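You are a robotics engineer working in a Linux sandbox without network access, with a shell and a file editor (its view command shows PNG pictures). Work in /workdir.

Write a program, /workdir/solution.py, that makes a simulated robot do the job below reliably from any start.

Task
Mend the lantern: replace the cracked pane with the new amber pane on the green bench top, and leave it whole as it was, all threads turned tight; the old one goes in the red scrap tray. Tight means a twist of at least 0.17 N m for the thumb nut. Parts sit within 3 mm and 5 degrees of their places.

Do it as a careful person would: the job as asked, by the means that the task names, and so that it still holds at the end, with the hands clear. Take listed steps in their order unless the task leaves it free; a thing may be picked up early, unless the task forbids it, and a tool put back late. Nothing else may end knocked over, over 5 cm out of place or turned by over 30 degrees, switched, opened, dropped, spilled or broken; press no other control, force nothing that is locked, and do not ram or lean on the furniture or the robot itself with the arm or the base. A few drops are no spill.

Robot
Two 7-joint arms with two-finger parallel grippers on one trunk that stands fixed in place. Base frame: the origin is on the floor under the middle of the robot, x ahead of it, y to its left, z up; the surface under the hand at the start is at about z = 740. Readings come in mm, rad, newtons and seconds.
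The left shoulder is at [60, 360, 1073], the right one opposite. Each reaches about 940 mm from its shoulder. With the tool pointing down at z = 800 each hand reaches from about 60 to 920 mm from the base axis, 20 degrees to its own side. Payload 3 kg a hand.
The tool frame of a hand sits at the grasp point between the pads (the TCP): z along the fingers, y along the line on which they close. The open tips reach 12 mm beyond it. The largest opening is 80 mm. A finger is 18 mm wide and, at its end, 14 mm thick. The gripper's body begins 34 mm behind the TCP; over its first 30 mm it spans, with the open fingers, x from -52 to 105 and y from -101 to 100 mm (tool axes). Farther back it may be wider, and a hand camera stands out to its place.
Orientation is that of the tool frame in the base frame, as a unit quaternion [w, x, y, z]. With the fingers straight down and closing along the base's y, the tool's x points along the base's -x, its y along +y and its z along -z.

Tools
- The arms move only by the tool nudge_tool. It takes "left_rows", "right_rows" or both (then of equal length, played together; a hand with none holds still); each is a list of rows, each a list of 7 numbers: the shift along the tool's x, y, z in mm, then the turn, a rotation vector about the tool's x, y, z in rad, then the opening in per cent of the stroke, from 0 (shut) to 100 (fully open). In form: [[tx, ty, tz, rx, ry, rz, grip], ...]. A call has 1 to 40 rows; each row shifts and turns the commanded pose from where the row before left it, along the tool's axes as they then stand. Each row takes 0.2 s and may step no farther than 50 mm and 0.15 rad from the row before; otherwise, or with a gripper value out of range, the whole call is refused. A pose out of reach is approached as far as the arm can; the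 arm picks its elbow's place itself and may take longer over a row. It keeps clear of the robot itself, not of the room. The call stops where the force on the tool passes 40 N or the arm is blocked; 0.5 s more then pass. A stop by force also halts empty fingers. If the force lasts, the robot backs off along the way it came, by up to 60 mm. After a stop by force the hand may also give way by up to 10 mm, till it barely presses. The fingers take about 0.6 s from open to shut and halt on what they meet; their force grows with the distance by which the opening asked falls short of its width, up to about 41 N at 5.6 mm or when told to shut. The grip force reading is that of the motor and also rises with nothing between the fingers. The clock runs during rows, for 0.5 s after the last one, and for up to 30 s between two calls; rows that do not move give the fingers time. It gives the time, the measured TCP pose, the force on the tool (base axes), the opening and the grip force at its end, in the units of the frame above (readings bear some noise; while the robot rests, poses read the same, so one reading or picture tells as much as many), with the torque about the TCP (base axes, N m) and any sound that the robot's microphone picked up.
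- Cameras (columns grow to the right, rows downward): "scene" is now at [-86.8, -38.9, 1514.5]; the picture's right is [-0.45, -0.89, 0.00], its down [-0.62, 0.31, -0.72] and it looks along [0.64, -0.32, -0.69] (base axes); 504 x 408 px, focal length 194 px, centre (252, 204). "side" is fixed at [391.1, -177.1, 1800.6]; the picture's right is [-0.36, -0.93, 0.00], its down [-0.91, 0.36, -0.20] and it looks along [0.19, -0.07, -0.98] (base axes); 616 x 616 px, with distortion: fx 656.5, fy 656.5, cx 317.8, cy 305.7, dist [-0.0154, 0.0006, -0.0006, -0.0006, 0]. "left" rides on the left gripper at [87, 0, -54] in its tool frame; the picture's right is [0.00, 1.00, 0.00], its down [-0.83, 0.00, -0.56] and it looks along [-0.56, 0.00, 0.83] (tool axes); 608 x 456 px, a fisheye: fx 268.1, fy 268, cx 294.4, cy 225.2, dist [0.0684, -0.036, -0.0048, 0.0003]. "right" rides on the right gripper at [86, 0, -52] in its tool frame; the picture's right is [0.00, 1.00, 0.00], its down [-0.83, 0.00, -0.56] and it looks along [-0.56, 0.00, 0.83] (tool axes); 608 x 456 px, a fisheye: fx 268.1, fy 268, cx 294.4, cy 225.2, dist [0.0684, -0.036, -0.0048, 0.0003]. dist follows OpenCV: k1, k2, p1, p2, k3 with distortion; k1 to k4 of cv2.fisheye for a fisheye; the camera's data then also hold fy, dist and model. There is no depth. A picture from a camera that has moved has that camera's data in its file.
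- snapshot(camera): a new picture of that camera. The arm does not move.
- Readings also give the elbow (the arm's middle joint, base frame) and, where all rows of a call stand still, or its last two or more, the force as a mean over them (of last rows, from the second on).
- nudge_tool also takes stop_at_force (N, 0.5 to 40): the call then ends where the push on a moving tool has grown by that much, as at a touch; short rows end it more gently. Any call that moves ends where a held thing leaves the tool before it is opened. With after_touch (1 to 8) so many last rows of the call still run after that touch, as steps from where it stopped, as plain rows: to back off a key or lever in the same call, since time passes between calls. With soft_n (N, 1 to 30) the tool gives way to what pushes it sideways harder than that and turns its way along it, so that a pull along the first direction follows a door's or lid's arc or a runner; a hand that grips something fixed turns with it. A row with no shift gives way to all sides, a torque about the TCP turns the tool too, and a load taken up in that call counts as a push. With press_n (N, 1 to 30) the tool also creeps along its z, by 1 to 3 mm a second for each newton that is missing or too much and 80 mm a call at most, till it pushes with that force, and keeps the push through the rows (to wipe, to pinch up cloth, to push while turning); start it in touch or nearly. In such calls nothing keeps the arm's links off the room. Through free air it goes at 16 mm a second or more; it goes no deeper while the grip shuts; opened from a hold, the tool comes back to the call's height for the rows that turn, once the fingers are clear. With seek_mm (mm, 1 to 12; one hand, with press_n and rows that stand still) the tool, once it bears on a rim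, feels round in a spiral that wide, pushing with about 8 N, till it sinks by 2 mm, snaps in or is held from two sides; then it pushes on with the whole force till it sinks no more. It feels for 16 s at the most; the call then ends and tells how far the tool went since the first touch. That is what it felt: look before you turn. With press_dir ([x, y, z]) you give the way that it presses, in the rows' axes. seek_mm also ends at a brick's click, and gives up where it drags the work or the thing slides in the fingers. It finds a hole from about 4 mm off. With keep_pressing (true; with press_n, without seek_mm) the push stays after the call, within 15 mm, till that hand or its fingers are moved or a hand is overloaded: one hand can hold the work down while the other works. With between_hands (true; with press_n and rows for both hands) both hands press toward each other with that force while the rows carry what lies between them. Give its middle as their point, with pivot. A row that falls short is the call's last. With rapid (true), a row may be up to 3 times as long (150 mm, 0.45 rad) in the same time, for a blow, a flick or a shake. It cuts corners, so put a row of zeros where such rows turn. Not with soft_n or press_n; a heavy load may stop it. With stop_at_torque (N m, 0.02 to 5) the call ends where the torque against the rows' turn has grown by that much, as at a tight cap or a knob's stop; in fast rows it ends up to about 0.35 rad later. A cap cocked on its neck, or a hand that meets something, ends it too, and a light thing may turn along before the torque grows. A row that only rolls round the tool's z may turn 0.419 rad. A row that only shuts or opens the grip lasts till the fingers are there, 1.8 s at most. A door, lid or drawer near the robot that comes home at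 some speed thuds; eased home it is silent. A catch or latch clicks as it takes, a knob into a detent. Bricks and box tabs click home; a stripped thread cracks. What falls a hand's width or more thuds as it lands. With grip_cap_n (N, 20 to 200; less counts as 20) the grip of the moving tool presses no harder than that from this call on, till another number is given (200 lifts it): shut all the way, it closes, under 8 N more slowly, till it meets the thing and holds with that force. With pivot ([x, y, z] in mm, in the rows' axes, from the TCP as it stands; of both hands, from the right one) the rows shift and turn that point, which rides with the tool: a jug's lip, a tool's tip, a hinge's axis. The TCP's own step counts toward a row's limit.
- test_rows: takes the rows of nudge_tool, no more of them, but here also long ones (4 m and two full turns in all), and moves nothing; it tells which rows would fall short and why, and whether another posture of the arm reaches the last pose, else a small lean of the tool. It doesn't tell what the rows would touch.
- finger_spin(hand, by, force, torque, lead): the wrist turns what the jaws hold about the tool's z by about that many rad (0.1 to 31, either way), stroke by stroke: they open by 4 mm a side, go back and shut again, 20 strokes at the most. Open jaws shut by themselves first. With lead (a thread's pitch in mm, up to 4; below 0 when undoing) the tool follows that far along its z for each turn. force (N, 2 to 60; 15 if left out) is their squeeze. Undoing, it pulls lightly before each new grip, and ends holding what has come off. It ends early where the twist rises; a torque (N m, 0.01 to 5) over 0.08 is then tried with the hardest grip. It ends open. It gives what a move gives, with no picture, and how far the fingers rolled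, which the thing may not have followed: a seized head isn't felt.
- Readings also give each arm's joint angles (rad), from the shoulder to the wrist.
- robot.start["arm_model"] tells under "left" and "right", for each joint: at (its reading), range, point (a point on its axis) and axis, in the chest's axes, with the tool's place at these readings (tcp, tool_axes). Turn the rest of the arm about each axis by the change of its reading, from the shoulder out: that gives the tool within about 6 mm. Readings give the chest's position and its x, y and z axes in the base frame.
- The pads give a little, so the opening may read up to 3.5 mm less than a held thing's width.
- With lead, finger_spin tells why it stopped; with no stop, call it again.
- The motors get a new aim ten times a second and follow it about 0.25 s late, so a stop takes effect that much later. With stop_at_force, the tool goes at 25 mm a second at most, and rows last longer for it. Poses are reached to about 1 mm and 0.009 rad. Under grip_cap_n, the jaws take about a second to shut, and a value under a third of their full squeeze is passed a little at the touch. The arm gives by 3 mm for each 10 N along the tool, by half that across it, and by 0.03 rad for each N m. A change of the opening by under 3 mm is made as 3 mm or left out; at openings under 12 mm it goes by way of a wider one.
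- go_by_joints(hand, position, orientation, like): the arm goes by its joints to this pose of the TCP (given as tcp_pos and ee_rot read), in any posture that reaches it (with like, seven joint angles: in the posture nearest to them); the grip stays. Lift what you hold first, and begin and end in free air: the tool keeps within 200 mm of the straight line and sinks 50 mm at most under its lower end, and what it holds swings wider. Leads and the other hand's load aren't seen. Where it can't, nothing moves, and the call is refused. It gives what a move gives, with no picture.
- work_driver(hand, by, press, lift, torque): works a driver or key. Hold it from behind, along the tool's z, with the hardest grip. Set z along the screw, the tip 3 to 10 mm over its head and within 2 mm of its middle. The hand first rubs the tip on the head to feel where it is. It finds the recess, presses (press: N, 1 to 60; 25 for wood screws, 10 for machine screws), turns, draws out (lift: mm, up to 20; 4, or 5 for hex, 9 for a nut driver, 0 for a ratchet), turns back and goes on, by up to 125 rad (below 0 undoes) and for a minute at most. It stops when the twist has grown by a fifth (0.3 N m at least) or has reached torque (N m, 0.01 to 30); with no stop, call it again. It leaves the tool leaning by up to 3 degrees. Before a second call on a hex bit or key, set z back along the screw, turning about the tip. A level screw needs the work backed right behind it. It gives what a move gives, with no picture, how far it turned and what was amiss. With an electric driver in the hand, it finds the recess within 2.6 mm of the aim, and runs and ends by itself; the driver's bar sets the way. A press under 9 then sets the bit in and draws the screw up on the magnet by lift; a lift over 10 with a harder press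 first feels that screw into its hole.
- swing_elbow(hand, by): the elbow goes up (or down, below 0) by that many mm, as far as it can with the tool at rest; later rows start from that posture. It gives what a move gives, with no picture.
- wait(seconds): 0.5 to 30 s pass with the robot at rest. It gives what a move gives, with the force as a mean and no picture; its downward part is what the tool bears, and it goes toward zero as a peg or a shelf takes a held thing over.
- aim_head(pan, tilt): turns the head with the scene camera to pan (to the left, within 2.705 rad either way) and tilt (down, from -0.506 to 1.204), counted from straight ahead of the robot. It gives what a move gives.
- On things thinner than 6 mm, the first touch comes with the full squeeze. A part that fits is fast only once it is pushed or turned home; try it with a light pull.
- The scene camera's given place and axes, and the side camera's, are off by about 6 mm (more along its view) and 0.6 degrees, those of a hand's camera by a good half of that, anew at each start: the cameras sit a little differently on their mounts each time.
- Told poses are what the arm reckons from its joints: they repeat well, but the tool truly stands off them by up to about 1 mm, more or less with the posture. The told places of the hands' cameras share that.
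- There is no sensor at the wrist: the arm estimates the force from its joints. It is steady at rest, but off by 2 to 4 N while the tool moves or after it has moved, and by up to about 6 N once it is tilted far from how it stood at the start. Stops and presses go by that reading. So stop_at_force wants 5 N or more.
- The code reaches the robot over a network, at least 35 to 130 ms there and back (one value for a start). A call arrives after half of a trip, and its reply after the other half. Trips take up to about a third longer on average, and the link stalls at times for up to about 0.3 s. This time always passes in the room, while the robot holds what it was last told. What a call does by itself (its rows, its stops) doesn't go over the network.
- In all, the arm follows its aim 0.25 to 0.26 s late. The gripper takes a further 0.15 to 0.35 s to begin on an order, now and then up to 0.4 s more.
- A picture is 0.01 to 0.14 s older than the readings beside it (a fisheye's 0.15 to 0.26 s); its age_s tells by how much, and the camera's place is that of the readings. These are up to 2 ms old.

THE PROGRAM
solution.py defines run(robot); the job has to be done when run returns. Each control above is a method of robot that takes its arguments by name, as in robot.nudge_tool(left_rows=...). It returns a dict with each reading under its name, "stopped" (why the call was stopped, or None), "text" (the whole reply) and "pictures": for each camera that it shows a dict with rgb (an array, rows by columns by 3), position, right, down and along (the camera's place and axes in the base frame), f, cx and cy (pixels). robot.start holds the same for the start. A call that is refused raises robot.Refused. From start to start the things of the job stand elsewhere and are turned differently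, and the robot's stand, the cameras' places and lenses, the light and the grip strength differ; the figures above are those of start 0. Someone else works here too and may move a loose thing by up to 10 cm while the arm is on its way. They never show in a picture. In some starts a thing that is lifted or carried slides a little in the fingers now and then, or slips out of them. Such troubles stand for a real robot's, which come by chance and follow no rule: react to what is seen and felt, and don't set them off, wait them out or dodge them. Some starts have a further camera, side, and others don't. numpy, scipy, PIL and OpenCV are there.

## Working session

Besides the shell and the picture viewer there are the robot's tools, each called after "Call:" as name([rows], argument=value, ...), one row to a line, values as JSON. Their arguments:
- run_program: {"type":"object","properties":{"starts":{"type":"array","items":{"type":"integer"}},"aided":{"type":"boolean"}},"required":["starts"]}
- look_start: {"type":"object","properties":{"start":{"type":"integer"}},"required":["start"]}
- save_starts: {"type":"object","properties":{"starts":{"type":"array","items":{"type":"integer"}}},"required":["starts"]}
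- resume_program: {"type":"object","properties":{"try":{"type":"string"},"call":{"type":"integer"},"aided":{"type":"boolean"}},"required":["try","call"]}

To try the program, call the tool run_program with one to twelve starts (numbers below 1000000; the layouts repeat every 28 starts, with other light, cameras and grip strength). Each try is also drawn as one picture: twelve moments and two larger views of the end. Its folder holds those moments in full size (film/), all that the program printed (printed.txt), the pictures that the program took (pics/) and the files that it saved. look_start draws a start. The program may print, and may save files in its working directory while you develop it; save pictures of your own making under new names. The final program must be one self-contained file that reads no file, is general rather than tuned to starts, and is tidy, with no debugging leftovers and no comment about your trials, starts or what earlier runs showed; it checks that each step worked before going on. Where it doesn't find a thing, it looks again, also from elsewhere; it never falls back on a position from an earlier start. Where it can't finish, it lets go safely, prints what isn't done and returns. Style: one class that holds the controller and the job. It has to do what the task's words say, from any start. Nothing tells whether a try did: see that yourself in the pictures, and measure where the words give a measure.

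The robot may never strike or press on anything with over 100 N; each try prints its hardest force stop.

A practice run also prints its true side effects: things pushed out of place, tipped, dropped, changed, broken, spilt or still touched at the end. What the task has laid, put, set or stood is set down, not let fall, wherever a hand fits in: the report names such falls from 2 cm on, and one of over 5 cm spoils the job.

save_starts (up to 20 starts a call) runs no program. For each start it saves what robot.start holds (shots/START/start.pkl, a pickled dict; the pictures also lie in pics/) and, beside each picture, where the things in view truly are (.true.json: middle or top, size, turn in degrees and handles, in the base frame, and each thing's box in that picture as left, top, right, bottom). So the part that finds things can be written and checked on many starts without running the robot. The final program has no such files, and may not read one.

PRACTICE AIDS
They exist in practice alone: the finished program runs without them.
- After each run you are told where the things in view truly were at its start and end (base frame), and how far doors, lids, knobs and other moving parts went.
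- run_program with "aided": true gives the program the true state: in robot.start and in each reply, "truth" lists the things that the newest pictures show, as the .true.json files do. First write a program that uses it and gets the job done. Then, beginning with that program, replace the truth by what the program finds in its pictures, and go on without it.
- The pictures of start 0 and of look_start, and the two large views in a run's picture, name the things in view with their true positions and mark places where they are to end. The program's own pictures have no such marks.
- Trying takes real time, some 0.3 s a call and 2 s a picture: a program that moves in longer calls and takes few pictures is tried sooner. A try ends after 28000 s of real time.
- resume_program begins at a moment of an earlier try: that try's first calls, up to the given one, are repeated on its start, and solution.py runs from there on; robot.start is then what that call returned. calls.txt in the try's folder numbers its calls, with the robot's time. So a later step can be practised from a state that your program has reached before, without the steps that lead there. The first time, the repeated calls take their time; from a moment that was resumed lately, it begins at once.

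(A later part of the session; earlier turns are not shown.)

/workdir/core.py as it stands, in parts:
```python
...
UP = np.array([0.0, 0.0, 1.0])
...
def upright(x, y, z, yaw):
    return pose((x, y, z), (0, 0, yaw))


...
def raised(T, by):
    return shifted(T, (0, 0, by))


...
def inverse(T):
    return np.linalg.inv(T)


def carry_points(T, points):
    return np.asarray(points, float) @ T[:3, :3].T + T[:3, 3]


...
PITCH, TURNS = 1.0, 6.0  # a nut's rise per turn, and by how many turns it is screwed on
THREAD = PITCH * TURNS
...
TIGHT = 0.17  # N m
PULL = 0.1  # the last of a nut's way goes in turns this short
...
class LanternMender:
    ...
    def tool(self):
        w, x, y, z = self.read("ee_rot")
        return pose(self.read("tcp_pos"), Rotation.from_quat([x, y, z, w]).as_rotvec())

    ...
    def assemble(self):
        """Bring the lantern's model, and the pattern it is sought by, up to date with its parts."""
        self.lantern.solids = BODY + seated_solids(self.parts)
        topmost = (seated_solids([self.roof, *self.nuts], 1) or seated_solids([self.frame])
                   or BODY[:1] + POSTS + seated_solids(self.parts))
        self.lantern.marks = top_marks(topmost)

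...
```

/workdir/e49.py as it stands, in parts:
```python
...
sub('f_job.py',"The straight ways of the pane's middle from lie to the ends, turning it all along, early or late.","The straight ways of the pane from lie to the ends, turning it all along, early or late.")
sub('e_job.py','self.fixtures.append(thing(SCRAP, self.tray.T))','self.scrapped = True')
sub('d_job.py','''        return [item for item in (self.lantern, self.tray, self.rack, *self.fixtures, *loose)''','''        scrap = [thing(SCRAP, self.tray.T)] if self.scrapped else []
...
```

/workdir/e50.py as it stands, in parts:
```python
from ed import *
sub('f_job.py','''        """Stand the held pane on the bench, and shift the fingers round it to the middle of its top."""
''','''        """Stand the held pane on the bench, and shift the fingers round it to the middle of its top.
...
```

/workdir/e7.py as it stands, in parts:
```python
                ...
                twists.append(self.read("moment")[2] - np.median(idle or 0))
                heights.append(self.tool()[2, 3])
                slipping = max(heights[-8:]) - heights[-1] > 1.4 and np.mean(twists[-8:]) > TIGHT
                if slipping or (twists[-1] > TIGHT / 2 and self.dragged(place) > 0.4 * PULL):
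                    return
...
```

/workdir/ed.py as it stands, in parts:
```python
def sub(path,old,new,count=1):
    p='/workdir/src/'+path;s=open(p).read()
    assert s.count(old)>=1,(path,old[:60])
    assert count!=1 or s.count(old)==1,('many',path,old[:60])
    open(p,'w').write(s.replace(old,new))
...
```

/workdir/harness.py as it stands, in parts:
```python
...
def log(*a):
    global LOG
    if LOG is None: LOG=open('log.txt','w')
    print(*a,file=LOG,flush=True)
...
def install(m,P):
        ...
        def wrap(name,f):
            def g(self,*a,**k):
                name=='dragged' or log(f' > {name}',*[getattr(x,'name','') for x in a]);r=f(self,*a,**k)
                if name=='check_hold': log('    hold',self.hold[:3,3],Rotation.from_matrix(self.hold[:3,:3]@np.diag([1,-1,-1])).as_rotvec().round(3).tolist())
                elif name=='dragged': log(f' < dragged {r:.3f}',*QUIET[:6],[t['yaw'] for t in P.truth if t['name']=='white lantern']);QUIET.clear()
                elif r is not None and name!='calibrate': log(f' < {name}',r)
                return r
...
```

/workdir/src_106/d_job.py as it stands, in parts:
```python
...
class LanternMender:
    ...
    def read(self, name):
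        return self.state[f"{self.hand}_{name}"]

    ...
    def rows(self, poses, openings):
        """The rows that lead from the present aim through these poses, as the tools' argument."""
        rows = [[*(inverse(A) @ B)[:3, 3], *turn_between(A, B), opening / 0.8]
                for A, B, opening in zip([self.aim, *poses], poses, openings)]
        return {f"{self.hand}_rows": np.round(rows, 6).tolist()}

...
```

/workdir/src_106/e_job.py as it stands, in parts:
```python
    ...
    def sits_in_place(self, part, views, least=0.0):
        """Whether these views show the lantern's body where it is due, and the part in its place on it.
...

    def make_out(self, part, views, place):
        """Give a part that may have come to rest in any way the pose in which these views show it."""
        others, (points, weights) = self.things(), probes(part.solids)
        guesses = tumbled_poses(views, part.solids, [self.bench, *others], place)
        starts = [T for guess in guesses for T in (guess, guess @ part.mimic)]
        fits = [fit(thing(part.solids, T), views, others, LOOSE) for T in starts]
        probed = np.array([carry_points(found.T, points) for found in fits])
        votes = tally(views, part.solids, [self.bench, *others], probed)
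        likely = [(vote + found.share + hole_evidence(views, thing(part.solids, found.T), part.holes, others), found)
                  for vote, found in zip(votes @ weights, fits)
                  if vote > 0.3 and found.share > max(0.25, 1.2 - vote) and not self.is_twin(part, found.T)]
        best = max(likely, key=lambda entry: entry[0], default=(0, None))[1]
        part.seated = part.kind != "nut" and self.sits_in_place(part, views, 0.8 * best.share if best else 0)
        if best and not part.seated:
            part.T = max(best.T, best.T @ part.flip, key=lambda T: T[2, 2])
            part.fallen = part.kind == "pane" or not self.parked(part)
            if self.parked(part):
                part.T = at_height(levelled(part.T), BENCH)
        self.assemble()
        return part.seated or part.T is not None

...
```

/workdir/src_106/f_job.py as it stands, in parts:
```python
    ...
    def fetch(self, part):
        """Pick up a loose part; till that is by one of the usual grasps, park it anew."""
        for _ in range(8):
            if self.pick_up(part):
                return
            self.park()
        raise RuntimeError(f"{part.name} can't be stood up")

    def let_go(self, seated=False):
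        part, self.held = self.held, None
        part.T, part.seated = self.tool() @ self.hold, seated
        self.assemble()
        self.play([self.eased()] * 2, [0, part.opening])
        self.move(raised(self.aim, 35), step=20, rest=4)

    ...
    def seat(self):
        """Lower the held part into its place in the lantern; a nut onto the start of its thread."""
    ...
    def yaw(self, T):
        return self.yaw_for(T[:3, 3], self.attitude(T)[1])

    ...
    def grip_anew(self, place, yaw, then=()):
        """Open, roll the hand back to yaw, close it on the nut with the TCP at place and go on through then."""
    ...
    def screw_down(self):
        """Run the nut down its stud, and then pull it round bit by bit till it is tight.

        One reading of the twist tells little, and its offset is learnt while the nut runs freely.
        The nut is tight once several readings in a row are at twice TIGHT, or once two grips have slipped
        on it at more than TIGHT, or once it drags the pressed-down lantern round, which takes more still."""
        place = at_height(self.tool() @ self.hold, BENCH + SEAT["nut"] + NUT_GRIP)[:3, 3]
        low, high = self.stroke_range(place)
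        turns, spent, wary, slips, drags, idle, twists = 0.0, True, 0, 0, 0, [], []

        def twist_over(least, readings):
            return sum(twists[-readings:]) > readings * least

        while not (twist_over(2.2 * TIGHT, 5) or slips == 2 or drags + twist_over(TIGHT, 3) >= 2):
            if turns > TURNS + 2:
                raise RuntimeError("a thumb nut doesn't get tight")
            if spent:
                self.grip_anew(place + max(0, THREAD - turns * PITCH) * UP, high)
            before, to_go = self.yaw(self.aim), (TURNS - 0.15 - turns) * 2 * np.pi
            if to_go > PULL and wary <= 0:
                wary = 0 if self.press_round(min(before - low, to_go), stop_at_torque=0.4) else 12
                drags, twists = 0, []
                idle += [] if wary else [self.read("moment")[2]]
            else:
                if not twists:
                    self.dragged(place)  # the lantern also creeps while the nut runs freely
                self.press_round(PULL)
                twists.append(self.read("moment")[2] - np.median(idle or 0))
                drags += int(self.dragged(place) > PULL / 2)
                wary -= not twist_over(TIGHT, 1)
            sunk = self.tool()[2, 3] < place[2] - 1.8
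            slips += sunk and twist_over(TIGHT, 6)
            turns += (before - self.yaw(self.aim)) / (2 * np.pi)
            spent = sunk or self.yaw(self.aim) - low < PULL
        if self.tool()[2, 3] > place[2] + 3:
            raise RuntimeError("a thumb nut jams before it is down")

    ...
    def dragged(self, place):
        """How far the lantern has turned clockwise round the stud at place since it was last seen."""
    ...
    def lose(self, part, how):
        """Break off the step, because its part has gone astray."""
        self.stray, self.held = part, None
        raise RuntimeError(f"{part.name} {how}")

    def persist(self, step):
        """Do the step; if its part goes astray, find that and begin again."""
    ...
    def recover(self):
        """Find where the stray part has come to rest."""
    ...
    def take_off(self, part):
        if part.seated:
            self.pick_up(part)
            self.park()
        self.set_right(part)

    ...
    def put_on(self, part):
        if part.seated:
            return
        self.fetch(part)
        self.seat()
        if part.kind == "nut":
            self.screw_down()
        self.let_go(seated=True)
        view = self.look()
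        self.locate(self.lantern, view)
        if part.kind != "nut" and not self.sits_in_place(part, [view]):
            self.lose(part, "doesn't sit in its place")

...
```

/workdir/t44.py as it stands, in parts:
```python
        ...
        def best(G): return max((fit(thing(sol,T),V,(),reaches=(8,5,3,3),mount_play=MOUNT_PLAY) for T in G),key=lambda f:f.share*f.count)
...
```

Call:
resume_program(try="106_start1025", call=332, aided=true)

```text
start 1025: the program crashed; ended at 677 s after 0 calls; force stops 0; side effects: ln nut2 is still touched; picture: runs/107_start1025/film.png
truly, at the start (base frame, mm): white lantern middle [658.0, 233.0, 807.0], turned 29.0 degrees; amber pane middle [633.0, 278.0, 795.0], turned 29.0 degrees; amber pane middle [612.0, 208.0, 795.0], turned 119.0 degrees; amber pane middle [866.0, 81.0, 791.0], turned -45.0 degrees; lantern frame middle [658.0, 233.0, 847.0], turned 29.0 degrees; lantern roof middle [658.0, 233.0, 878.0], turned 29.0 degrees; thumb nut middle [637.0, 162.0, 871.0], turned 29.0 degrees; thumb nut middle [678.0, 303.0, 871.0], turned 29.0 degrees; cracked pane middle [683.0, 187.0, 795.0], turned 29.0 degrees; red scrap tray top [768.0, 6.0, 744.0], turned -135.0 degrees; leaflet middle [643.0, 506.0, 885.0], turned -43.0 degrees; red scrap tray middle [768.0, 6.0, 752.0], turned -135.0 degrees
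truly, at the end (base frame, mm): white lantern middle [655.0, 237.0, 807.0], turned 28.0 degrees; amber pane middle [630.0, 283.0, 795.0], turned 28.0 degrees; amber pane middle [609.0, 212.0, 795.0], turned 118.0 degrees; amber pane middle [680.0, 191.0, 795.0], turned 28.0 degrees; lantern frame middle [656.0, 237.0, 847.0], turned 28.0 degrees; lantern roof middle [656.0, 237.0, 878.0], turned 29.0 degrees; thumb nut middle [538.0, 160.0, 751.0], turned -168.0 degrees; thumb nut middle [677.0, 308.0, 872.0], turned 160.0 degrees; cracked pane middle [767.0, 3.0, 746.0], turned -45.0 degrees; red scrap tray top [768.0, 6.0, 744.0], turned -135.0 degrees; leaflet middle [643.0, 506.0, 885.0], turned -43.0 degrees; red scrap tray middle [768.0, 6.0, 752.0], turned -135.0 degrees
Traceback (most recent call last):
  File "/workdir/x11.py", line 7, in run
    log([(t['name'],t['centre'],t['yaw']) for t in P.truth]);log(robot.start['left_moment'],fmt(m.tool()))
                    ~^^^^^^^^^^
KeyError: 'centre'
```

```bash
cd /workdir && sed -i "s/log(\[(t\['name'\],t\['centre'\],t\['yaw'\]) for t in P.truth\]);//" x11.py && python - <<'EOF'
s=open('/workdir/harness.py').read()
s=s.replace("""[t['yaw'] for t in P.truth if t['name']=='white lantern']);QUIET""","""[(t['centre'],t['yaw']) for t in P.truth if t['name']=='white lantern' or t['name']=='thumb nut' and t['centre'][2]>800]);QUIET""")
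open('/workdir/harness.py','w').write(s)
EOF
```

```text
(no output)
```

Call:
resume_program(try="106_start1025", call=332, aided=true)

```text
start 1025: the program ran to its end; ended at 762 s after 96 calls; force stops 0; side effects: ln nut2 is still touched; picture: runs/108_start1025/film.png
truly, at the start (base frame, mm): white lantern middle [658.0, 233.0, 807.0], turned 29.0 degrees; amber pane middle [633.0, 278.0, 795.0], turned 29.0 degrees; amber pane middle [612.0, 208.0, 795.0], turned 119.0 degrees; amber pane middle [866.0, 81.0, 791.0], turned -45.0 degrees; lantern frame middle [658.0, 233.0, 847.0], turned 29.0 degrees; lantern roof middle [658.0, 233.0, 878.0], turned 29.0 degrees; thumb nut middle [637.0, 162.0, 871.0], turned 29.0 degrees; thumb nut middle [678.0, 303.0, 871.0], turned 29.0 degrees; cracked pane middle [683.0, 187.0, 795.0], turned 29.0 degrees; red scrap tray top [768.0, 6.0, 744.0], turned -135.0 degrees; leaflet middle [643.0, 506.0, 885.0], turned -43.0 degrees; red scrap tray middle [768.0, 6.0, 752.0], turned -135.0 degrees
truly, at the end (base frame, mm): white lantern middle [643.0, 245.0, 807.0], turned 17.0 degrees; amber pane middle [593.0, 229.0, 795.0], turned 107.0 degrees; amber pane middle [657.0, 195.0, 795.0], turned 17.0 degrees; lantern frame middle [643.0, 245.0, 847.0], turned 17.0 degrees; lantern roof middle [643.0, 244.0, 878.0], turned 17.0 degrees; thumb nut middle [538.0, 160.0, 751.0], turned -168.0 degrees; thumb nut middle [678.0, 310.0, 871.0], turned 154.0 degrees; cracked pane middle [767.0, 3.0, 746.0], turned -45.0 degrees; red scrap tray top [768.0, 6.0, 744.0], turned -135.0 degrees; leaflet middle [643.0, 506.0, 885.0], turned -43.0 degrees; red scrap tray middle [768.0, 6.0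, 752.0], turned -135.0 degrees
```

```bash
cd /workdir && sed 's/ q7 .*E\[[^]]*\]//; s/{.press_n.: 10[^}]*}/P/' runs/108_start1025/log.txt | grep -v "snap\|stroke" | sed 's/< dragged \([-0-9.]*\) \([^ ]* [^ ]* [^ ]*\) [^[]*/DR \1 \2 /; s/\.0,/,/g; s/\.0\]/]/g; s/, 807\]/]/' | awk '/^ DR/{printf "%s",$0;next}{printf "\n%s",$0}' | cut -c1-190
```

```text
[0.48, 0.13, -0.1] (675.4,308.3,876.8 yaw-176.4 tilt0.2)
{'name': 'white lantern', 'centre': [655, 237], 'size': [136, 136, 134], 'yaw': 28, 'tilt': 0, 'foot_top_z': [740, 874]}
x dir -176.44881312891115 yaw 183.55120105311454 [184.5 263.7]
 > screw_down
  #333 [680] 7  p[676.2, 306.8, 874.7] F[4.2, -2.3, 2.6] Mz-0.16 w36.5
  #334 [681] 2  p[675.2, 309, 877] F[4, -1.8, 3.1] Mz-0.15 w23.8
  #335 [682] 4 P p[675.4, 308.9, 876.7] F[1.9, -0.6, 9.9] Mz-0.08 w23.8
  #336 [685] 7  p[675.5, 308.7, 877.5] F[4.2, -0.5, 2] Mz-0.15 w35.6
  #337 [686] 2  p[675.6, 308.4, 876.1] F[4.4, 0.4, 3.3] Mz-0.09 w24.3
  #338 [688] 4 P p[675.2, 308.8, 875.8] F[-1.5, 1.7, 10.2] Mz-0.14 w24.3
  #339 [690] 7  p[675.3, 308.9, 878.2] F[3.4, -1.8, 2.6] Mz-0.16 w36.5
  #340 [691] 2  p[675.7, 307.6, 875.8] F[3.6, -2.4, 2.3] Mz-0.08 w24.3
  #341 [693] 4 P p[674.9, 308.9, 875.8] F[-0.9, 0.5, 7.5] Mz-0.07 w24.3
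  #342 [695] 7  p[674.8, 307.7, 877.5] F[1.8, -3.3, 2] Mz-0.19 w36.2
  #343 [696] 2  p[676, 308.3, 875.6] F[2.9, -2.5, 2.6] Mz-0.12 w23.5
  #344 [697] 2 P p[675.7, 308.4, 875.5] F[0.3, -0.6, 7.6] Mz-0.09 w23.5 DR -0.009 77/0.96 81/0.99 17/0.20 [([655, 238], 29.0), ([676, 308, 871], -111.0)]
  #346 [699] 1 P p[675.7, 308.5, 875.5] F[-0.9, -0.8, 9.2] Mz-0.12 w23.5 DR -0.006 63/0.98 48/0.72 13/0.16 [([655, 238], 29.0), ([676, 308, 871], -116.0)]
  #348 [700] 1 P p[675.7, 308.5, 875.5] F[-1.7, 0.1, 10.3] Mz-0.09 w23.5 DR -0.001 54/0.86 54/0.86 13/0.20 [([655, 238], 29.0), ([676, 308, 871], -122.0)]
  #350 [702] 1 P p[675.8, 308.6, 875.4] F[-2.1, -2.1, 11] Mz-0.11 w23.5 DR 0.005 65/0.98 65/0.98 45/0.68 [([655, 238], 29.0), ([676, 308, 871], -128.0)]
  #352 [703] 1 P p[675.8, 308.6, 875.4] F[-0.3, -2.1, 10.3] Mz-0.13 w23.5 DR -0.001 68/1.00 68/1.00 13/0.19 [([655, 238], 28.0), ([676, 308, 871], -133.0)]
  #354 [704] 1 P p[675.8, 308.7, 875.4] F[-0.2, -2.1, 10.2] Mz-0.17 w23.5 DR 0.004 111/0.87 114/0.90 10/0.13 [([655, 238], 28.0), ([676, 308, 871], -139.0)]
  #356 [706] 1 P p[675.8, 308.7, 875.4] F[0.2, -1.5, 9.2] Mz-0.19 w23.5 DR 0.002 197/0.58 175/0.52 41/0.21 [([655, 238], 28.0), ([676, 308, 871], -145.0)]
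  #358 [707] 1 P p[675.9, 308.8, 875.3] F[0.5, -0.6, 8.2] Mz-0.05 w23.5 DR -0.006 242/0.71 104/0.29 80/0.21 [([655, 238], 28.0), ([676, 308, 871], -151.0)]
  #360 [709] 1 P p[675.9, 308.8, 875.3] F[0.2, -1.1, 10.7] Mz-0.01 w23.5 DR -0.002 282/0.77 87/0.24 66/0.19 [([655, 238], 28.0), ([676, 308, 871], -156.0)]
  #362 [712] 7  p[675.6, 308.7, 875.8] F[1.8, -2.6, 2.7] Mz-0.09 w36.5
  #363 [713] 2  p[675.8, 308.4, 876.1] F[3, -2.5, 3.4] Mz-0.07 w24.0
  #364 [714] 1 P p[675.8, 308.4, 876.1] F[1.2, -2.1, 9.1] Mz-0.02 w24.0 DR -0.001 100/0.97 99/0.97 34/0.34 [([655, 238], 29.0), ([676, 309, 871], -161.0)]
  #366 [715] 1 P p[675.7, 308.4, 876.1] F[1.5, -3.6, 8.7] Mz0.01 w24.0 DR -0.001 98/0.96 97/0.96 21/0.21 [([655, 238], 29.0), ([676, 308, 871], -167.0)]
  #368 [716] 1 P p[675.7, 308.4, 876.1] F[1.1, -2.6, 9] Mz0.03 w24.0 DR 0.001 98/0.97 98/0.98 16/0.16 [([655, 238], 29.0), ([676, 308, 871], -173.0)]
  #370 [718] 1 P p[676, 308.6, 876] F[3.3, 0, 9.6] Mz0.08 w24.0 DR 0.001 95/0.96 95/0.97 19/0.19 [([655, 238], 28.0), ([676, 309, 871], -178.0)]
  #372 [719] 1 P p[676, 308.6, 876] F[2.5, 0.4, 9.5] Mz0.18 w24.0 DR 0.001 82/0.98 82/0.98 18/0.20 [([655, 238], 28.0), ([676, 309, 871], 177.0)]
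  #374 [721] 1 P p[676.2, 308.5, 875.8] F[0.2, -2.3, 10.1] Mz0.16 w24.0 DR 0.004 76/0.96 77/0.97 18/0.22 [([655, 238], 28.0), ([676, 309, 871], 173.0)]
  #376 [722] 1 P p[675.8, 308.2, 875.6] F[0, -2.4, 7.2] Mz0.19 w24.3 DR 0.001 64/0.98 65/1.00 14/0.20 [([655, 238], 28.0), ([676, 309, 871], 173.0)]
  #378 [724] 1 P p[676, 308.4, 875.2] F[1.3, -0.8, 8.7] Mz0.06 w24.3 DR 0.001 59/0.94 36/0.55 14/0.22 [([655, 238], 28.0), ([677, 308, 871], 173.0)]
  #380 [725] 1 P p[675.7, 308.5, 874.7] F[-0.5, -2.3, 8.9] Mz0.03 w24.3 DR -0.000 64/0.96 64/0.97 39/0.60 [([655, 238], 28.0), ([677, 309, 871], 172.0)]
  #382 [726] 1 P p[675.9, 308.7, 874.3] F[4, -0.4, 8.8] Mz0.14 w24.0 DR 0.001 68/0.99 50/0.74 36/0.53 [([655, 238], 28.0), ([677, 309, 871], 172.0)]
  #384 [728] 1 P p[675.5, 308.6, 874.3] F[3.2, -1, 10.9] Mz0.13 w23.8 DR 0.013 162/0.78 185/0.77 67/0.53 [([655, 238], 28.0), ([677, 308, 871], 172.0)]
  #386 [729] 1 P p[676.2, 308.6, 874.4] F[1.3, 0.7, 9.9] Mz-0.1 w23.5 DR -0.002 186/0.54 160/0.47 54/0.17 [([656, 238], 28.0), ([677, 308, 871], 172.0)]
  #388 [730] 1 P p[676.2, 308.7, 874.3] F[3.4, 2, 9.5] Mz0.08 w23.5 DR -0.002 173/0.50 100/0.29 78/0.21 [([656, 238], 28.0), ([677, 308, 871], 172.0)]
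  #390 [734] 7  p[675.4, 307.9, 877.3] F[2, -1.5, 2.5] Mz-0.17 w36.5
  #391 [735] 2  p[675.3, 308.3, 875.3] F[2.8, -2.5, 2.7] Mz-0.17 w24.3
  #392 [736] 1 P p[675.1, 307.8, 875.2] F[0.4, -0.3, 6.5] Mz0.08 w24.6 DR -0.008 98/0.98 98/0.98 45/0.45 [([654, 238], 28.0), ([675, 309, 871], 172.0)]
  #394 [737] 1 P p[675.2, 308.3, 874.9] F[0.5, -0.4, 7.9] Mz-0.01 w24.0 DR -0.007 98/0.98 98/0.98 12/0.12 [([654, 238], 28.0), ([675, 309, 871], 172.0)]
  #396 [738] 1 P p[675, 308, 874.7] F[-1.2, 0.2, 8.8] Mz-0.04 w23.8 DR -0.001 95/0.96 95/0.96 12/0.12 [([654, 238], 28.0), ([675, 309, 871], 172.0)]
  #398 [740] 1 P p[676.1, 308.5, 874.4] F[-1.8, -0.7, 10.9] Mz0.23 w23.5 DR 0.014 85/0.97 85/0.97 14/0.14 [([655, 239], 28.0), ([677, 309, 871], 171.0)]
  #400 [742] 1 P p[676.3, 308.3, 874.4] F[1.6, -1.3, 7.5] Mz0.24 w23.5 DR 0.012 80/0.98 80/0.98 21/0.25 [([654, 239], 27.0), ([677, 309, 871], 166.0)]
  #402 [743] 1 P p[675.9, 308.1, 874.3] F[-0.2, -2.2, 10.1] Mz0.26 w23.8 DR 0.003 73/0.97 74/0.97 16/0.20 [([654, 239], 27.0), ([677, 309, 871], 166.0)]
  #404 [744] 1 P p[676.6, 308.8, 874.3] F[3.4, -0.9, 9] Mz0.19 w24.0 DR 0.014 62/0.98 61/0.97 25/0.38 [([654, 239], 27.0), ([677, 309, 871], 165.0)]
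  #406 [746] 1 P p[676.2, 308.5, 874] F[1.9, 0.2, 9.8] Mz0.1 w24.3 DR -0.006 61/0.98 39/0.63 9/0.14 [([654, 239], 26.0), ([677, 309, 871], 165.0)]
  #408 [747] 1 P p[676.1, 308.4, 873.9] F[-1.6, 1.1, 9.7] Mz0.04 w24.3 DR 0.000 64/1.00 55/0.83 17/0.26 [([654, 239], 26.0), ([678, 309, 871], 164.0)]
  #410 [749] 1 P p[676, 308.5, 873.4] F[-0.3, 0.6, 7.5] Mz0.05 w24.3 DR 0.002 69/1.00 69/1.00 43/0.64 [([654, 239], 26.0), ([678, 309, 871], 164.0)]
  #412 [751] 6  p[675.1, 308.8, 877.9] F[4.5, -2, 1.5] Mz-0.03 w36.2
  #413 [753] 2  p[676.4, 308.1, 875.2] F[3.4, -1.7, 1.5] Mz-0.11 w24.0
  #414 [754] 1 P p[676.2, 307.7, 875] F[3.2, -2.1, 7.5] Mz0.18 w24.6 DR -0.009 97/0.97 97/0.97 26/0.26 [([653, 239], 27.0), ([676, 309, 871], 164.0)]
  #416 [755] 1 P p[676.3, 307.8, 874.7] F[0.1, -2.6, 9.7] Mz0.07 w24.6 DR 0.007 96/0.97 96/0.97 21/0.21 [([653, 240], 27.0), ([677, 309, 871], 164.0)]
  #418 [756] 1 P p[676, 307.6, 874.2] F[-0.4, -1.4, 9.8] Mz-0.09 w24.3 DR -0.002 97/0.98 97/0.98 10/0.10 [([654, 240], 26.0), ([677, 309, 871], 164.0)]
  #420 [758] 1 P p[675.8, 307.7, 873.9] F[0.3, -2.1, 12.2] Mz-0.07 w24.0 DR 0.002 86/0.97 85/0.96 18/0.19 [([654, 240], 26.0), ([677, 309, 871], 164.0)]
  #422 [759] 1 P p[675.8, 307.8, 874] F[-0.5, -1.5, 10] Mz0.2 w23.5 DR 0.004 76/0.95 77/0.94 20/0.24 [([654, 240], 26.0), ([677, 309, 871], 164.0)]
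  #424 [761] 1 P p[676.1, 307.5, 874.1] F[2.7, -1.3, 9.3] Mz0.05 w23.5 DR 0.076 21/0.27 73/0.91 74/0.93 [([649, 241], 22.0), ([678, 309, 871], 159.0)]
  #426 [762] 1 P p[676.3, 308.3, 874.3] F[-0.1, -2.3, 10.3] Mz0.18 w23.5 DR 0.088 13/0.17 28/0.36 71/0.90 [([643, 245], 17.0), ([678, 310, 871], 154.0)]
```

```bash
cd /workdir && grep -n "def gap" -A3 src/*.py; cat > t76.py <<'EOF'
import re,glob,numpy as np
np.set_printoptions(suppress=True,precision=2,linewidth=200)
def parse(f):
    out=[];cur=None
    for l in open(f):
        if l.startswith(' > screw_down'): cur=dict(f=f[5:-8],idle=[],st=[[]]);out.append(cur);continue
        if cur is None: continue
        if l.startswith((' > let_go','EXC','==')): cur=None;continue
        m=re.match(r"  #\d+ \[\d+\] (\d+) (\{.*\})? ?p\[([-\d.]+), ([-\d.]+), ([-\d.]+)\] F\[.*?\] Mz([-\d.]+)",l)
        if m:
            o=m.group(2) or ''
            if 'stop_at_torque' in o: cur['idle'].append(float(m.group(6)))
            elif 'press_n' in o: cur['st'][-1].append([float(m.group(5)),float(m.group(6)),0])
            elif cur['st'][-1]: cur['st'].append([])
        m=re.match(r' < dragged ([-\d.]+)',l)
        if m and cur['st'][-1]: cur['st'][-1][-1][2]=float(m.group(1))
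    return out
A=[c for f in sorted(glob.glob('runs/0[6-9]*_start*/log.txt')) for c in parse(f) if c['st'][0] and len(c['idle'])>3]
print(len(A),'nuts; readings',np.percentile([sum(map(len,c['st'])) for c in A],[5,50,90,99,100]))
free=[];rows=[]
for c in A:
    off=np.median(c['idle'])
    for k,s in enumerate(c['st']):
        if len(s)<3: continue
        s=np.array(s);sink=s[0,0]-s[:,0];tw=s[:,1]-off
        i=np.flatnonzero(sink>1.1)
        if len(i): i=i[0];rows.append((tw[max(0,i-3):i+1].mean(),c['f'],k,i,s[0,0]))
rows.sort();print(len(rows),'strokes sink>1.1; mean twist of last 4 at that moment',np.percentile([r[0] for r in rows],[0,2,10,50,90]))
for r in rows[:6]: print(r)
for c in sorted(A,key=lambda c:-sum(map(len,c['st'])))[:6]:
    off=np.median(c['idle']);print(c['f'],round(off,2))
    for s in c['st']:
        if s: s=np.array(s);print('   z0',s[0,0],'sink',round(s[0,0]-s[:,0].min(),1),'tw',s[:,1]-off,'drag',round(s[:,2].sum(),2))
EOF
python t76.py
```

```text
src/a_geometry.py:96:def gap(A, B):
src/a_geometry.py-97-    """The level distance between two poses."""
src/a_geometry.py-98-    return np.linalg.norm(A[:2, 3] - B[:2, 3])
src/a_geometry.py-99-
215 nuts; readings [19.   26.   37.   48.86 62.  ]
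353 strokes sink>1.1; mean twist of last 4 at that moment [-0.09  0.03  0.12  0.24  0.36]
(np.float64(-0.0875), '066_start211', 1, np.int64(9), np.float64(875.3))
(np.float64(-0.057499999999999996), '083_start296', 1, np.int64(12), np.float64(876.0))
(np.float64(-0.011666666666666665), '070_start227', 2, np.int64(2), np.float64(875.4))
(np.float64(-3.469446951953614e-18), '074_start279', 0, np.int64(12), np.float64(875.7))
(np.float64(0.002500000000000009), '072_start255', 1, np.int64(10), np.float64(876.2))
(np.float64(0.012499999999999999), '071_start238', 1, np.int64(5), np.float64(875.5))
072_start252 -0.0
   z0 875.6 sink 0.3 tw [-0.1  -0.07  0.01  0.01 -0.05 -0.06  0.04] drag -0.0
   z0 875.3 sink 0.8 tw [0.18 0.15 0.24 0.21 0.29 0.24 0.14 0.09 0.03 0.12 0.24 0.45] drag 0.01
   z0 875.7 sink 2.2 tw [ 0.18 -0.05  0.03  0.18  0.21  0.4   0.43  0.35  0.41  0.12  0.09] drag 0.0
   z0 875.8 sink 1.1 tw [ 0.27 -0.12  0.07  0.24  0.21  0.27  0.39  0.38  0.35  0.11  0.11 -0.02] drag 0.02
   z0 875.7 sink 1.1 tw [0.21 0.15 0.1  0.21 0.29 0.15 0.35 0.36 0.42 0.27 0.18 0.09] drag 0.01
   z0 875.2 sink 1.7 tw [0.29 0.17 0.11 0.26 0.52 0.27 0.27 0.43] drag 0.0
060_start162 0.09
   z0 879.4 sink 0.3 tw [ 0.01 -0.04  0.16  0.11 -0.01 -0.02  0.04  0.16  0.14 -0.08 -0.01  0.  ] drag 0.0
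   z0 875.7 sink 0.1 tw [ 0.09  0.13 -0.01 -0.03] drag 0.0
   z0 876.0 sink 2.7 tw [-0.02 -0.09 -0.1  -0.09  0.03  0.07  0.34  0.1   0.04  0.17  0.29  0.35  0.41  0.38  0.22  0.22  0.24  0.15  0.19  0.46  0.35  0.31  0.21  0.21  0.33] drag 0.0
   z0 875.6 sink 2.2 tw [ 0.38  0.12 -0.01  0.14  0.48  0.36  0.26  0.23 -0.21] drag 0.01
072_start252 -0.0
   z0 876.1 sink 0.1 tw [ 0.04  0.03 -0.11  0.03] drag 0.0
   z0 875.4 sink 2.0 tw [ 0.01 -0.01  0.01 -0.01 -0.05 -0.06  0.01  0.03  0.15  0.06  0.12  0.15  0.1   0.2   0.07  0.29  0.53  0.52  0.29  0.18  0.18  0.03  0.01  0.28  0.52  0.34  0.34  0.33  0.21  0.24] drag 0.01
   z0 875.5 sink 2.1 tw [ 0.1   0.17  0.35  0.49  0.24  0.03  0.18 -0.01  0.29  0.46  0.18  0.29  0.21  0.08  0.18] drag 0.0
066_start196 0.05
   z0 875.5 sink 0.5 tw [ 0.02  0.01 -0.03  0.05  0.   -0.02  0.03  0.04  0.06] drag 0.0
   z0 875.7 sink 1.7 tw [0.07 0.11 0.11 0.12 0.22 0.21 0.07 0.08 0.19 0.18 0.19 0.32] drag 0.0
   z0 876.1 sink 2.3 tw [0.06 0.06 0.17 0.31 0.27 0.29 0.22 0.27 0.13 0.15 0.19 0.16] drag 0.0
   z0 875.1 sink 1.7 tw [0.17 0.09 0.14 0.55 0.27 0.3  0.42 0.33 0.2 ] drag 0.04
   z0 875.6 sink 1.8 tw [0.33 0.18 0.09 0.15 0.49 0.32] drag 0.07
088_start308 -0.03
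   z0 875.8 sink 0.2 tw [-0.06 -0.12 -0.08  0.06 -0.13 -0.04 -0.06] drag 0.01
   z0 875.4 sink 0.2 tw [-0.06  0.   -0.01 -0.03  0.11  0.18  0.21 -0.09  0.09  0.18  0.35  0.33] drag 0.0
   z0 875.4 sink 1.9 tw [0.22 0.12 0.01 0.06 0.29 0.39 0.29 0.26] drag 0.0
   z0 875.4 sink 1.8 tw [0.16 0.18 0.11 0.03 0.05 0.37 0.31 0.11] drag 0.0
   z0 875.1 sink 1.8 tw [ 0.23 -0.05  0.13  0.19] drag -0.0
   z0 875.6 sink 2.2 tw [0.24 0.14 0.17 0.17 0.22 0.21 0.33 0.24 0.12] drag 0.02
060_start173 -0.06
   z0 875.4 sink 0.1 tw [-0.04 -0.05  0.03 -0.02] drag 0.0
   z0 875.8 sink 2.3 tw [-0.08 -0.1  -0.14 -0.05  0.04 -0.01  0.06  0.07  0.12  0.17  0.18  0.14  0.09  0.12  0.24  0.35  0.34  0.33  0.35  0.18  0.17  0.18] drag -0.0
   z0 876.2 sink 2.6 tw [-0.01  0.35  0.41  0.34  0.15  0.07  0.04  0.12  0.35  0.21  0.18  0.3   0.17  0.15  0.15  0.21  0.21  0.33  0.41] drag 0.04
```

```bash
cd /workdir && cat > t77.py <<'EOF'
import io,contextlib
with contextlib.redirect_stdout(io.StringIO()): from t76 import *
res=[]
for c in A:
    off=np.median(c['idle']);tw=[];slips=0;n=0;end=None;slid=0
    S=[s for s in c['st'] if s]
    for k,s in enumerate(S):
        s=np.array(s)
        for i in range(len(s)):
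            tw.append(s[i,1]-off);n+=1;slid+=s[0,0]-s[i,0]>0.6
            if i==len(s)-1 and (k<len(S)-1 or s[i,0]<873.7): slips+=np.ptp(s[:,0])>1
            if end is None and slips+(sum(tw[-12:])>12*.17)>=3: end=(n,slips,slid,round(np.mean(tw[-12:]),2),round(np.convolve(tw,np.ones(3)/3,'valid').max(),2))
    res.append((n,end,c['f']))
E=[r for r in res if r[1] and r[1][0]<r[0]]
print(len(E),'end earlier of',len(res));
for r in sorted(E,key=lambda r:r[1][4])[:12]: print(r[0],*r[1],r[2])
print('unconfirmed',[(r[0],r[1]) for r in E if r[1][3]<.17])
L=[r for r in res if not r[1]];print(len(L),'not reached by the slip rule when the old ended')
EOF
python t77.py
```

```text
27 end earlier of 215
35 25 2 6 0.18 0.24 074_start276
33 31 2 12 0.18 0.25 060_start178
32 25 2 7 0.2 0.27 076_start1005
25 24 2 8 0.2 0.28 063_start208
31 25 2 9 0.17 0.28 083_start286
48 33 2 13 0.19 0.29 066_start196
45 34 2 13 0.22 0.29 070_start233
33 28 2 6 0.22 0.31 076_start1006
36 34 2 19 0.18 0.32 060_start148
48 35 2 7 0.21 0.32 088_start308
33 29 2 9 0.21 0.32 093_start314
31 24 2 8 0.23 0.33 060_start170
unconfirmed []
106 not reached by the slip rule when the old ended
```

```bash
cd /workdir && cat > e51.py <<'EOF'
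from ed import *
sub('f_job.py','''        The nut is tight once several readings in a row are at twice TIGHT, or once two grips have slipped
        on it at more than TIGHT, or once it drags the pressed-down lantern round, which takes more still."""''','''        The nut is tight once several readings in a row are at twice TIGHT, or once two grips have slipped on it
        at more than TIGHT, or three at all, or once it drags the pressed-down lantern round, which takes more still.
        Fingers that slip round the nut also sink on it."""''')
sub('f_job.py','''        while not (twist_over(2.2 * TIGHT, 5) or slips == 2 or drags + twist_over(TIGHT, 3) >= 2):''','''        while not (twist_over(2.2 * TIGHT, 5) or slips + twist_over(TIGHT, 12) > 2 or drags + twist_over(TIGHT, 3) > 1):''')
sub('f_job.py','''                self.grip_anew(place + max(0, THREAD - turns * PITCH) * UP, high)
''','''                self.grip_anew(place + max(0, THREAD - turns * PITCH) * UP, high)
                heights = []
''')
sub('f_job.py','''                drags += int(self.dragged(place) > PULL / 2)
''','''                heights.append(self.tool()[2, 3])
                drags += int(self.dragged(place) > PULL / 2)
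''')
sub('f_job.py','''            sunk = self.tool()[2, 3] < place[2] - 1.8
            slips += sunk and twist_over(TIGHT, 6)
            turns += (before - self.yaw(self.aim)) / (2 * np.pi)
            spent = sunk or self.yaw(self.aim) - low < PULL
''','''            turns += (before - self.yaw(self.aim)) / (2 * np.pi)
            spent = self.tool()[2, 3] < place[2] - 1.8 or self.yaw(self.aim) - low < PULL
            slips += int(spent and np.ptp(heights or 0) > 1)
''')
sub('f_job.py','''        if part.seated:
            return
        self.fetch(part)
        self.seat()''','''        if part.seated and part.kind != "nut":  # a nut that was lost on its stud is screwed on anew
            return
        self.fetch(part)
        self.seat()''')
sub('e_job.py','''        part.seated = part.kind != "nut" and self.sits_in_place(part, views, 0.8 * best.share if best else 0)
''','''        if part.kind == "nut":
            part.seated = best is not None and self.on_its_stud(part, best.T)
        else:
            part.seated = self.sits_in_place(part, views, 0.8 * best.share if best else 0)
''')
sub('e_job.py','''    def make_out(self, part, views, place):''','''    def on_its_stud(self, nut, T):
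        """Whether a nut that is seen at T, either way up, may be caught in its thread."""
        halfway = raised(self.lantern.T @ nut.home, THREAD / 2)
        return np.linalg.norm(carry_points(T, 11 * UP) - carry_points(halfway, 11 * UP)) < 9

    def make_out(self, part, views, place):''')
EOF
python e51.py && ./build.sh && python unused.py; awk 'length>120' core.py; grep -n "^NUT" -A2 src/b_models.py | cut -c1-170
cat > solution.py <<'EOF'
import sys;sys.path.insert(0,"/workdir")
import x11,core
from harness import *
def after(m):
    nut=m.held;m.screw_down();core.TURNS=core.THREAD=6.0;del m.stroke_range
    other=[n for n in m.nuts if n is not nut][0];other.seated=False;other.T=upright(538,160,740,0);m.assemble()
    log('== lose');m.let_go();m.held=nut;m.hold=inverse(m.tool())@nut.T
    try: m.lose(nut,'test')
    except RuntimeError: m.recover()
    m.persist(lambda:m.put_on(nut));log('== end')
def run(robot): x11.run(robot,after=after)
EOF
```

```text
['__init__']
71:NUT = [rod("brass", 12.2, (8, 19)), rod("brass", 8, (0, 8)), rod("brass", 9, (21.9, 22))]
72-RACK = [solid("pine", (-61.5, 61.5), (-21.5, 21.5), (-8, 16))]
73-TRAY = ring("red", (85, 75), (81, 71), (0, 25)) + [solid("red", (-81, 81), (-71, 71), (0, 4), sharp=False)]
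```

Call:
resume_program(try="106_start1025", call=332, aided=true)

```text
start 1025: the program ran to its end; ended at 956 s after 167 calls; force stops 0; side effects: ln nut2 is still touched; picture: runs/109_start1025/film.png
truly, at the start (base frame, mm): white lantern middle [658.0, 233.0, 807.0], turned 29.0 degrees; amber pane middle [633.0, 278.0, 795.0], turned 29.0 degrees; amber pane middle [612.0, 208.0, 795.0], turned 119.0 degrees; amber pane middle [866.0, 81.0, 791.0], turned -45.0 degrees; lantern frame middle [658.0, 233.0, 847.0], turned 29.0 degrees; lantern roof middle [658.0, 233.0, 878.0], turned 29.0 degrees; thumb nut middle [637.0, 162.0, 871.0], turned 29.0 degrees; thumb nut middle [678.0, 303.0, 871.0], turned 29.0 degrees; cracked pane middle [683.0, 187.0, 795.0], turned 29.0 degrees; red scrap tray top [768.0, 6.0, 744.0], turned -135.0 degrees; leaflet middle [643.0, 506.0, 885.0], turned -43.0 degrees; red scrap tray middle [768.0, 6.0, 752.0], turned -135.0 degrees
truly, at the end (base frame, mm): white lantern middle [729.0, 258.0, 807.0], turned 91.0 degrees; amber pane middle [677.0, 257.0, 795.0], turned 91.0 degrees; amber pane middle [731.0, 206.0, 795.0], turned -179.0 degrees; amber pane middle [781.0, 259.0, 795.0], turned 91.0 degrees; lantern frame middle [730.0, 258.0, 847.0], turned 91.0 degrees; lantern roof middle [730.0, 258.0, 878.0], turned 91.0 degrees; thumb nut middle [538.0, 160.0, 751.0], turned -168.0 degrees; thumb nut middle [676.0, 308.0, 933.0], turned -31.0 degrees; cracked pane middle [767.0, 3.0, 746.0], turned -45.0 degrees; red scrap tray top [768.0, 6.0, 744.0], turned -135.0 degrees; leaflet middle [640.0, 518.0, 885.0], turned -42.0 degrees; red scrap tray middle [768.0, 6.0, 752.0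], turned -135.0 degrees
```

```bash
cd /workdir && sed 's/ q7 .*E\[[^]]*\]//; s/{.press_n.: 10[^}]*}/P/' runs/109_start1025/log.txt | grep -v "snap\|stroke" | sed 's/< dragged \([-0-9.]*\) \([^ ]* [^ ]* [^ ]*\) [^[]*/DR \1 /; s/\.0,/,/g; s/\.0\]/]/g; s/, 807\]/]/' | awk '/^ DR/{printf "%s",$0;next}{printf "\n%s",$0}' | cut -c1-150 > my/l.txt; grep -n "== lose" my/l.txt; grep -B3 "== lose" my/l.txt; sed -n '/== lose/,$p' my/l.txt | grep -v "search\|sightings" | awk '/> unscrew/{u=1;c=0} u{c++; if(c>14 && /#/ && !/force|fit/) next} /> comes_off/{u=0} {print}' | tail -50
```

```text
52:== lose
  #404 [746] 1 P p[675.7, 307.7, 874.1] F[2, -0.2, 8.2] Mz0.16 w24.3 DR 0.006 [([655, 238], 28.0), ([677, 309, 871], 168.0)]
  #406 [748] 1 P p[676.1, 308.2, 873.9] F[0, -1.4, 10.4] Mz0.07 w24.3 DR -0.003 [([655, 239], 28.0), ([677, 309, 871], 168.0)]
  #408 [749] 1 P p[675.9, 308.4, 873.5] F[1.1, -0.9, 7.2] Mz-0.02 w24.3 DR 0.010 [([655, 239], 27.0), ([677, 309, 871], 168.0)]
== lose
 > recover
  #412 [755] 10  p[675, 308.3, 958.7] F[2.9, -2.5, 2.6] Mz-0.07 w36.2
 > find a thumb nut 
  #413 [758] 9  p[646.3, 309.9, 1040.6] F[4.2, -1.9, 2.4] Mz-0.19 w36.2
  #415 [762] 15  p[667.6, 279.1, 1040.7] F[2.2, -2.4, 2.5] Mz-0.15 w36.2
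  #417 [768] 25  p[676.6, 338.5, 1040.6] F[3, -2.5, 2.5] Mz-0.03 w36.2
  #419 [771] 14  p[705, 313.4, 1039.9] F[2.4, -1.3, 4.1] Mz-0.04 w36.2
    fit white lantern 4v share 0.66 n1240 (655.9,238.5,740.0 yaw27.6 tilt0.0) moved[ 1.17 -0.3   0.  ] err[ 0.9  -0.47  0.  ] 0.6 tilt0
  #421 [778] 25  p[646.1, 310.4, 969] F[4.6, -2, 1.8] Mz-0.06 w36.2
  #423 [782] 15  p[668.5, 279.7, 968.7] F[4, -0.3, 2] Mz-0.2 w36.2
  #425 [789] 27  p[576.8, 339.5, 969.5] F[2.9, -1.7, 2.1] Mz-0.08 w36.2
  #427 [794] 19  p[705.1, 312.8, 968.9] F[3.5, -2.9, 0.3] Mz-0.15 w36.2
    MADE nut 4 [677.8, 308.7, 871] yaw28 tilt0 seated1 best n/a TRUE [([538, 160, 751], -168, 0), ([677, 309, 871], 168, 0)]
 > fetch a thumb nut
 > take a thumb nut
  #429 [806] 35  p[677.2, 308.8, 933.2] F[1.2, 0.1, 4.4] Mz-0.1 w36.2
    fit white lantern 1v share 0.81 n198 (655.2,238.3,740.0 yaw28.0 tilt0.0) moved[-0.67 -0.22  0.  ] err[ 0.23 -0.69  0.  ] 1.0 tilt0
  #431 [808] 4  p[677.2, 308.7, 901.7] F[3.3, -0.6, 4.1] Mz-0.14 w36.2
  #432 [809] 6 {'stop_at_force': 6} p[676.6, 308.6, 875.4] F[3.5, -2.3, 2.3] Mz0.01 w36.2
  #433 [811] 1  p[676.6, 308.6, 875.3] F[3.4, -1.6, 2] Mz0.09 w24.3
 < take True
 > unscrew
  #434 [813] 5  p[676.6, 307.8, 877.3] F[2.1, -1, -0.1] Mz-0.21 w36.5
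  #435 [815] 6  p[676.5, 308.9, 874.8] F[-0.4, -2.8, 2.6] Mz-0.32 w23.2
  #436 [817] 7  p[677.4, 308.7, 878.2] F[2.7, -1.7, 2.9] Mz-0.17 w36.2
  #437 [820] 6  p[676.5, 308.7, 875.1] F[2.6, -1.3, 2.1] Mz-0.19 w24.0
  #438 [822] 7  p[676.4, 309.3, 877.5] F[1.9, -0.3, 2.6] Mz-0.05 w35.9
  #439 [824] 6  p[676.5, 309.1, 876.5] F[1.7, -0.8, 1.3] Mz-0.21 w24.3
  #440 [826] 7  p[677.1, 308.1, 879.4] F[3.2, -1.3, 2.7] Mz-0.12 w36.2
  #441 [828] 6  p[676.4, 309.3, 875.3] F[1.8, -1.9, 3.6] Mz-0.15 w24.3
  #442 [830] 7  p[676.8, 308.7, 877.7] F[2.9, -0.9, 3.3] Mz-0.25 w36.2
  #443 [833] 6  p[676.3, 309.6, 877.2] F[1.7, -3.1, 1.7] Mz-0.06 w23.5
  #444 [835] 7  p[676.3, 309.4, 878.9] F[1.4, -2.5, 2.3] Mz-0.15 w35.6
  #445 [837] 6  p[676.3, 308.9, 876.8] F[3.2, 2.1, 0.3] Mz-0.08 w23.5
  #446 [840] 7  p[676.3, 308.2, 878.4] F[0.9, -2, 2.8] Mz-0.1 w35.6
 > comes_off
  #494 [950] 7  p[676.7, 309.4, 887.4] F[2.5, -2.5, -0.4] Mz-0.29 w23.5
    fit white lantern 1v share 0.04 n5 (654.3,237.7,741.6 yaw26.7 tilt0.5) moved[-0.92 -0.58  1.64] err[-74.99 -20.71   1.64] 25.7 tilt0
 < comes_off True
 > lift
  #496 [953] 7  p[677.2, 308.8, 937.3] F[2.4, -3, 0.5] Mz-0.16 w23.5
 > seat
  #497 [956] 11  p[677.3, 308.9, 936.9] F[1.9, -1.6, 2.4] Mz-0.19 w23.5
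 > check_hold 
    fit nut 1v share 0.83 n60 (676.7,308.2,921.4 yaw-145.2 tilt0.4) moved[-0.57 -0.55 -0.1 ] err[ 0.72  0.32 -0.6 ] -24.2 tilt1
    hold [ 0.78 -0.12 15.5 ] [0, 0, -0]
    fit white lantern 1v share 0.10 n20 (656.2,239.9,740.0 yaw28.4 tilt0.0) moved[0.93 1.61 0.  ] err[-72.84 -18.08   0.  ] 27.4 tilt0
    fit white lantern 1v share 0.73 n313 (730.5,258.7,740.0 yaw1.3 tilt0.0) moved[2.74 0.35 0.  ] err[1.47 0.66 0.  ] 0.3 tilt0
    fit white lantern 1v share 0.37 n176 (731,237.6,740.0 yaw1.3 tilt0.0) moved[0.74 1.76 0.  ] err[  1.98 -20.43   0.  ] 0.3 tilt0
EXC RuntimeError("a thumb nut can't be brought to its place")
```

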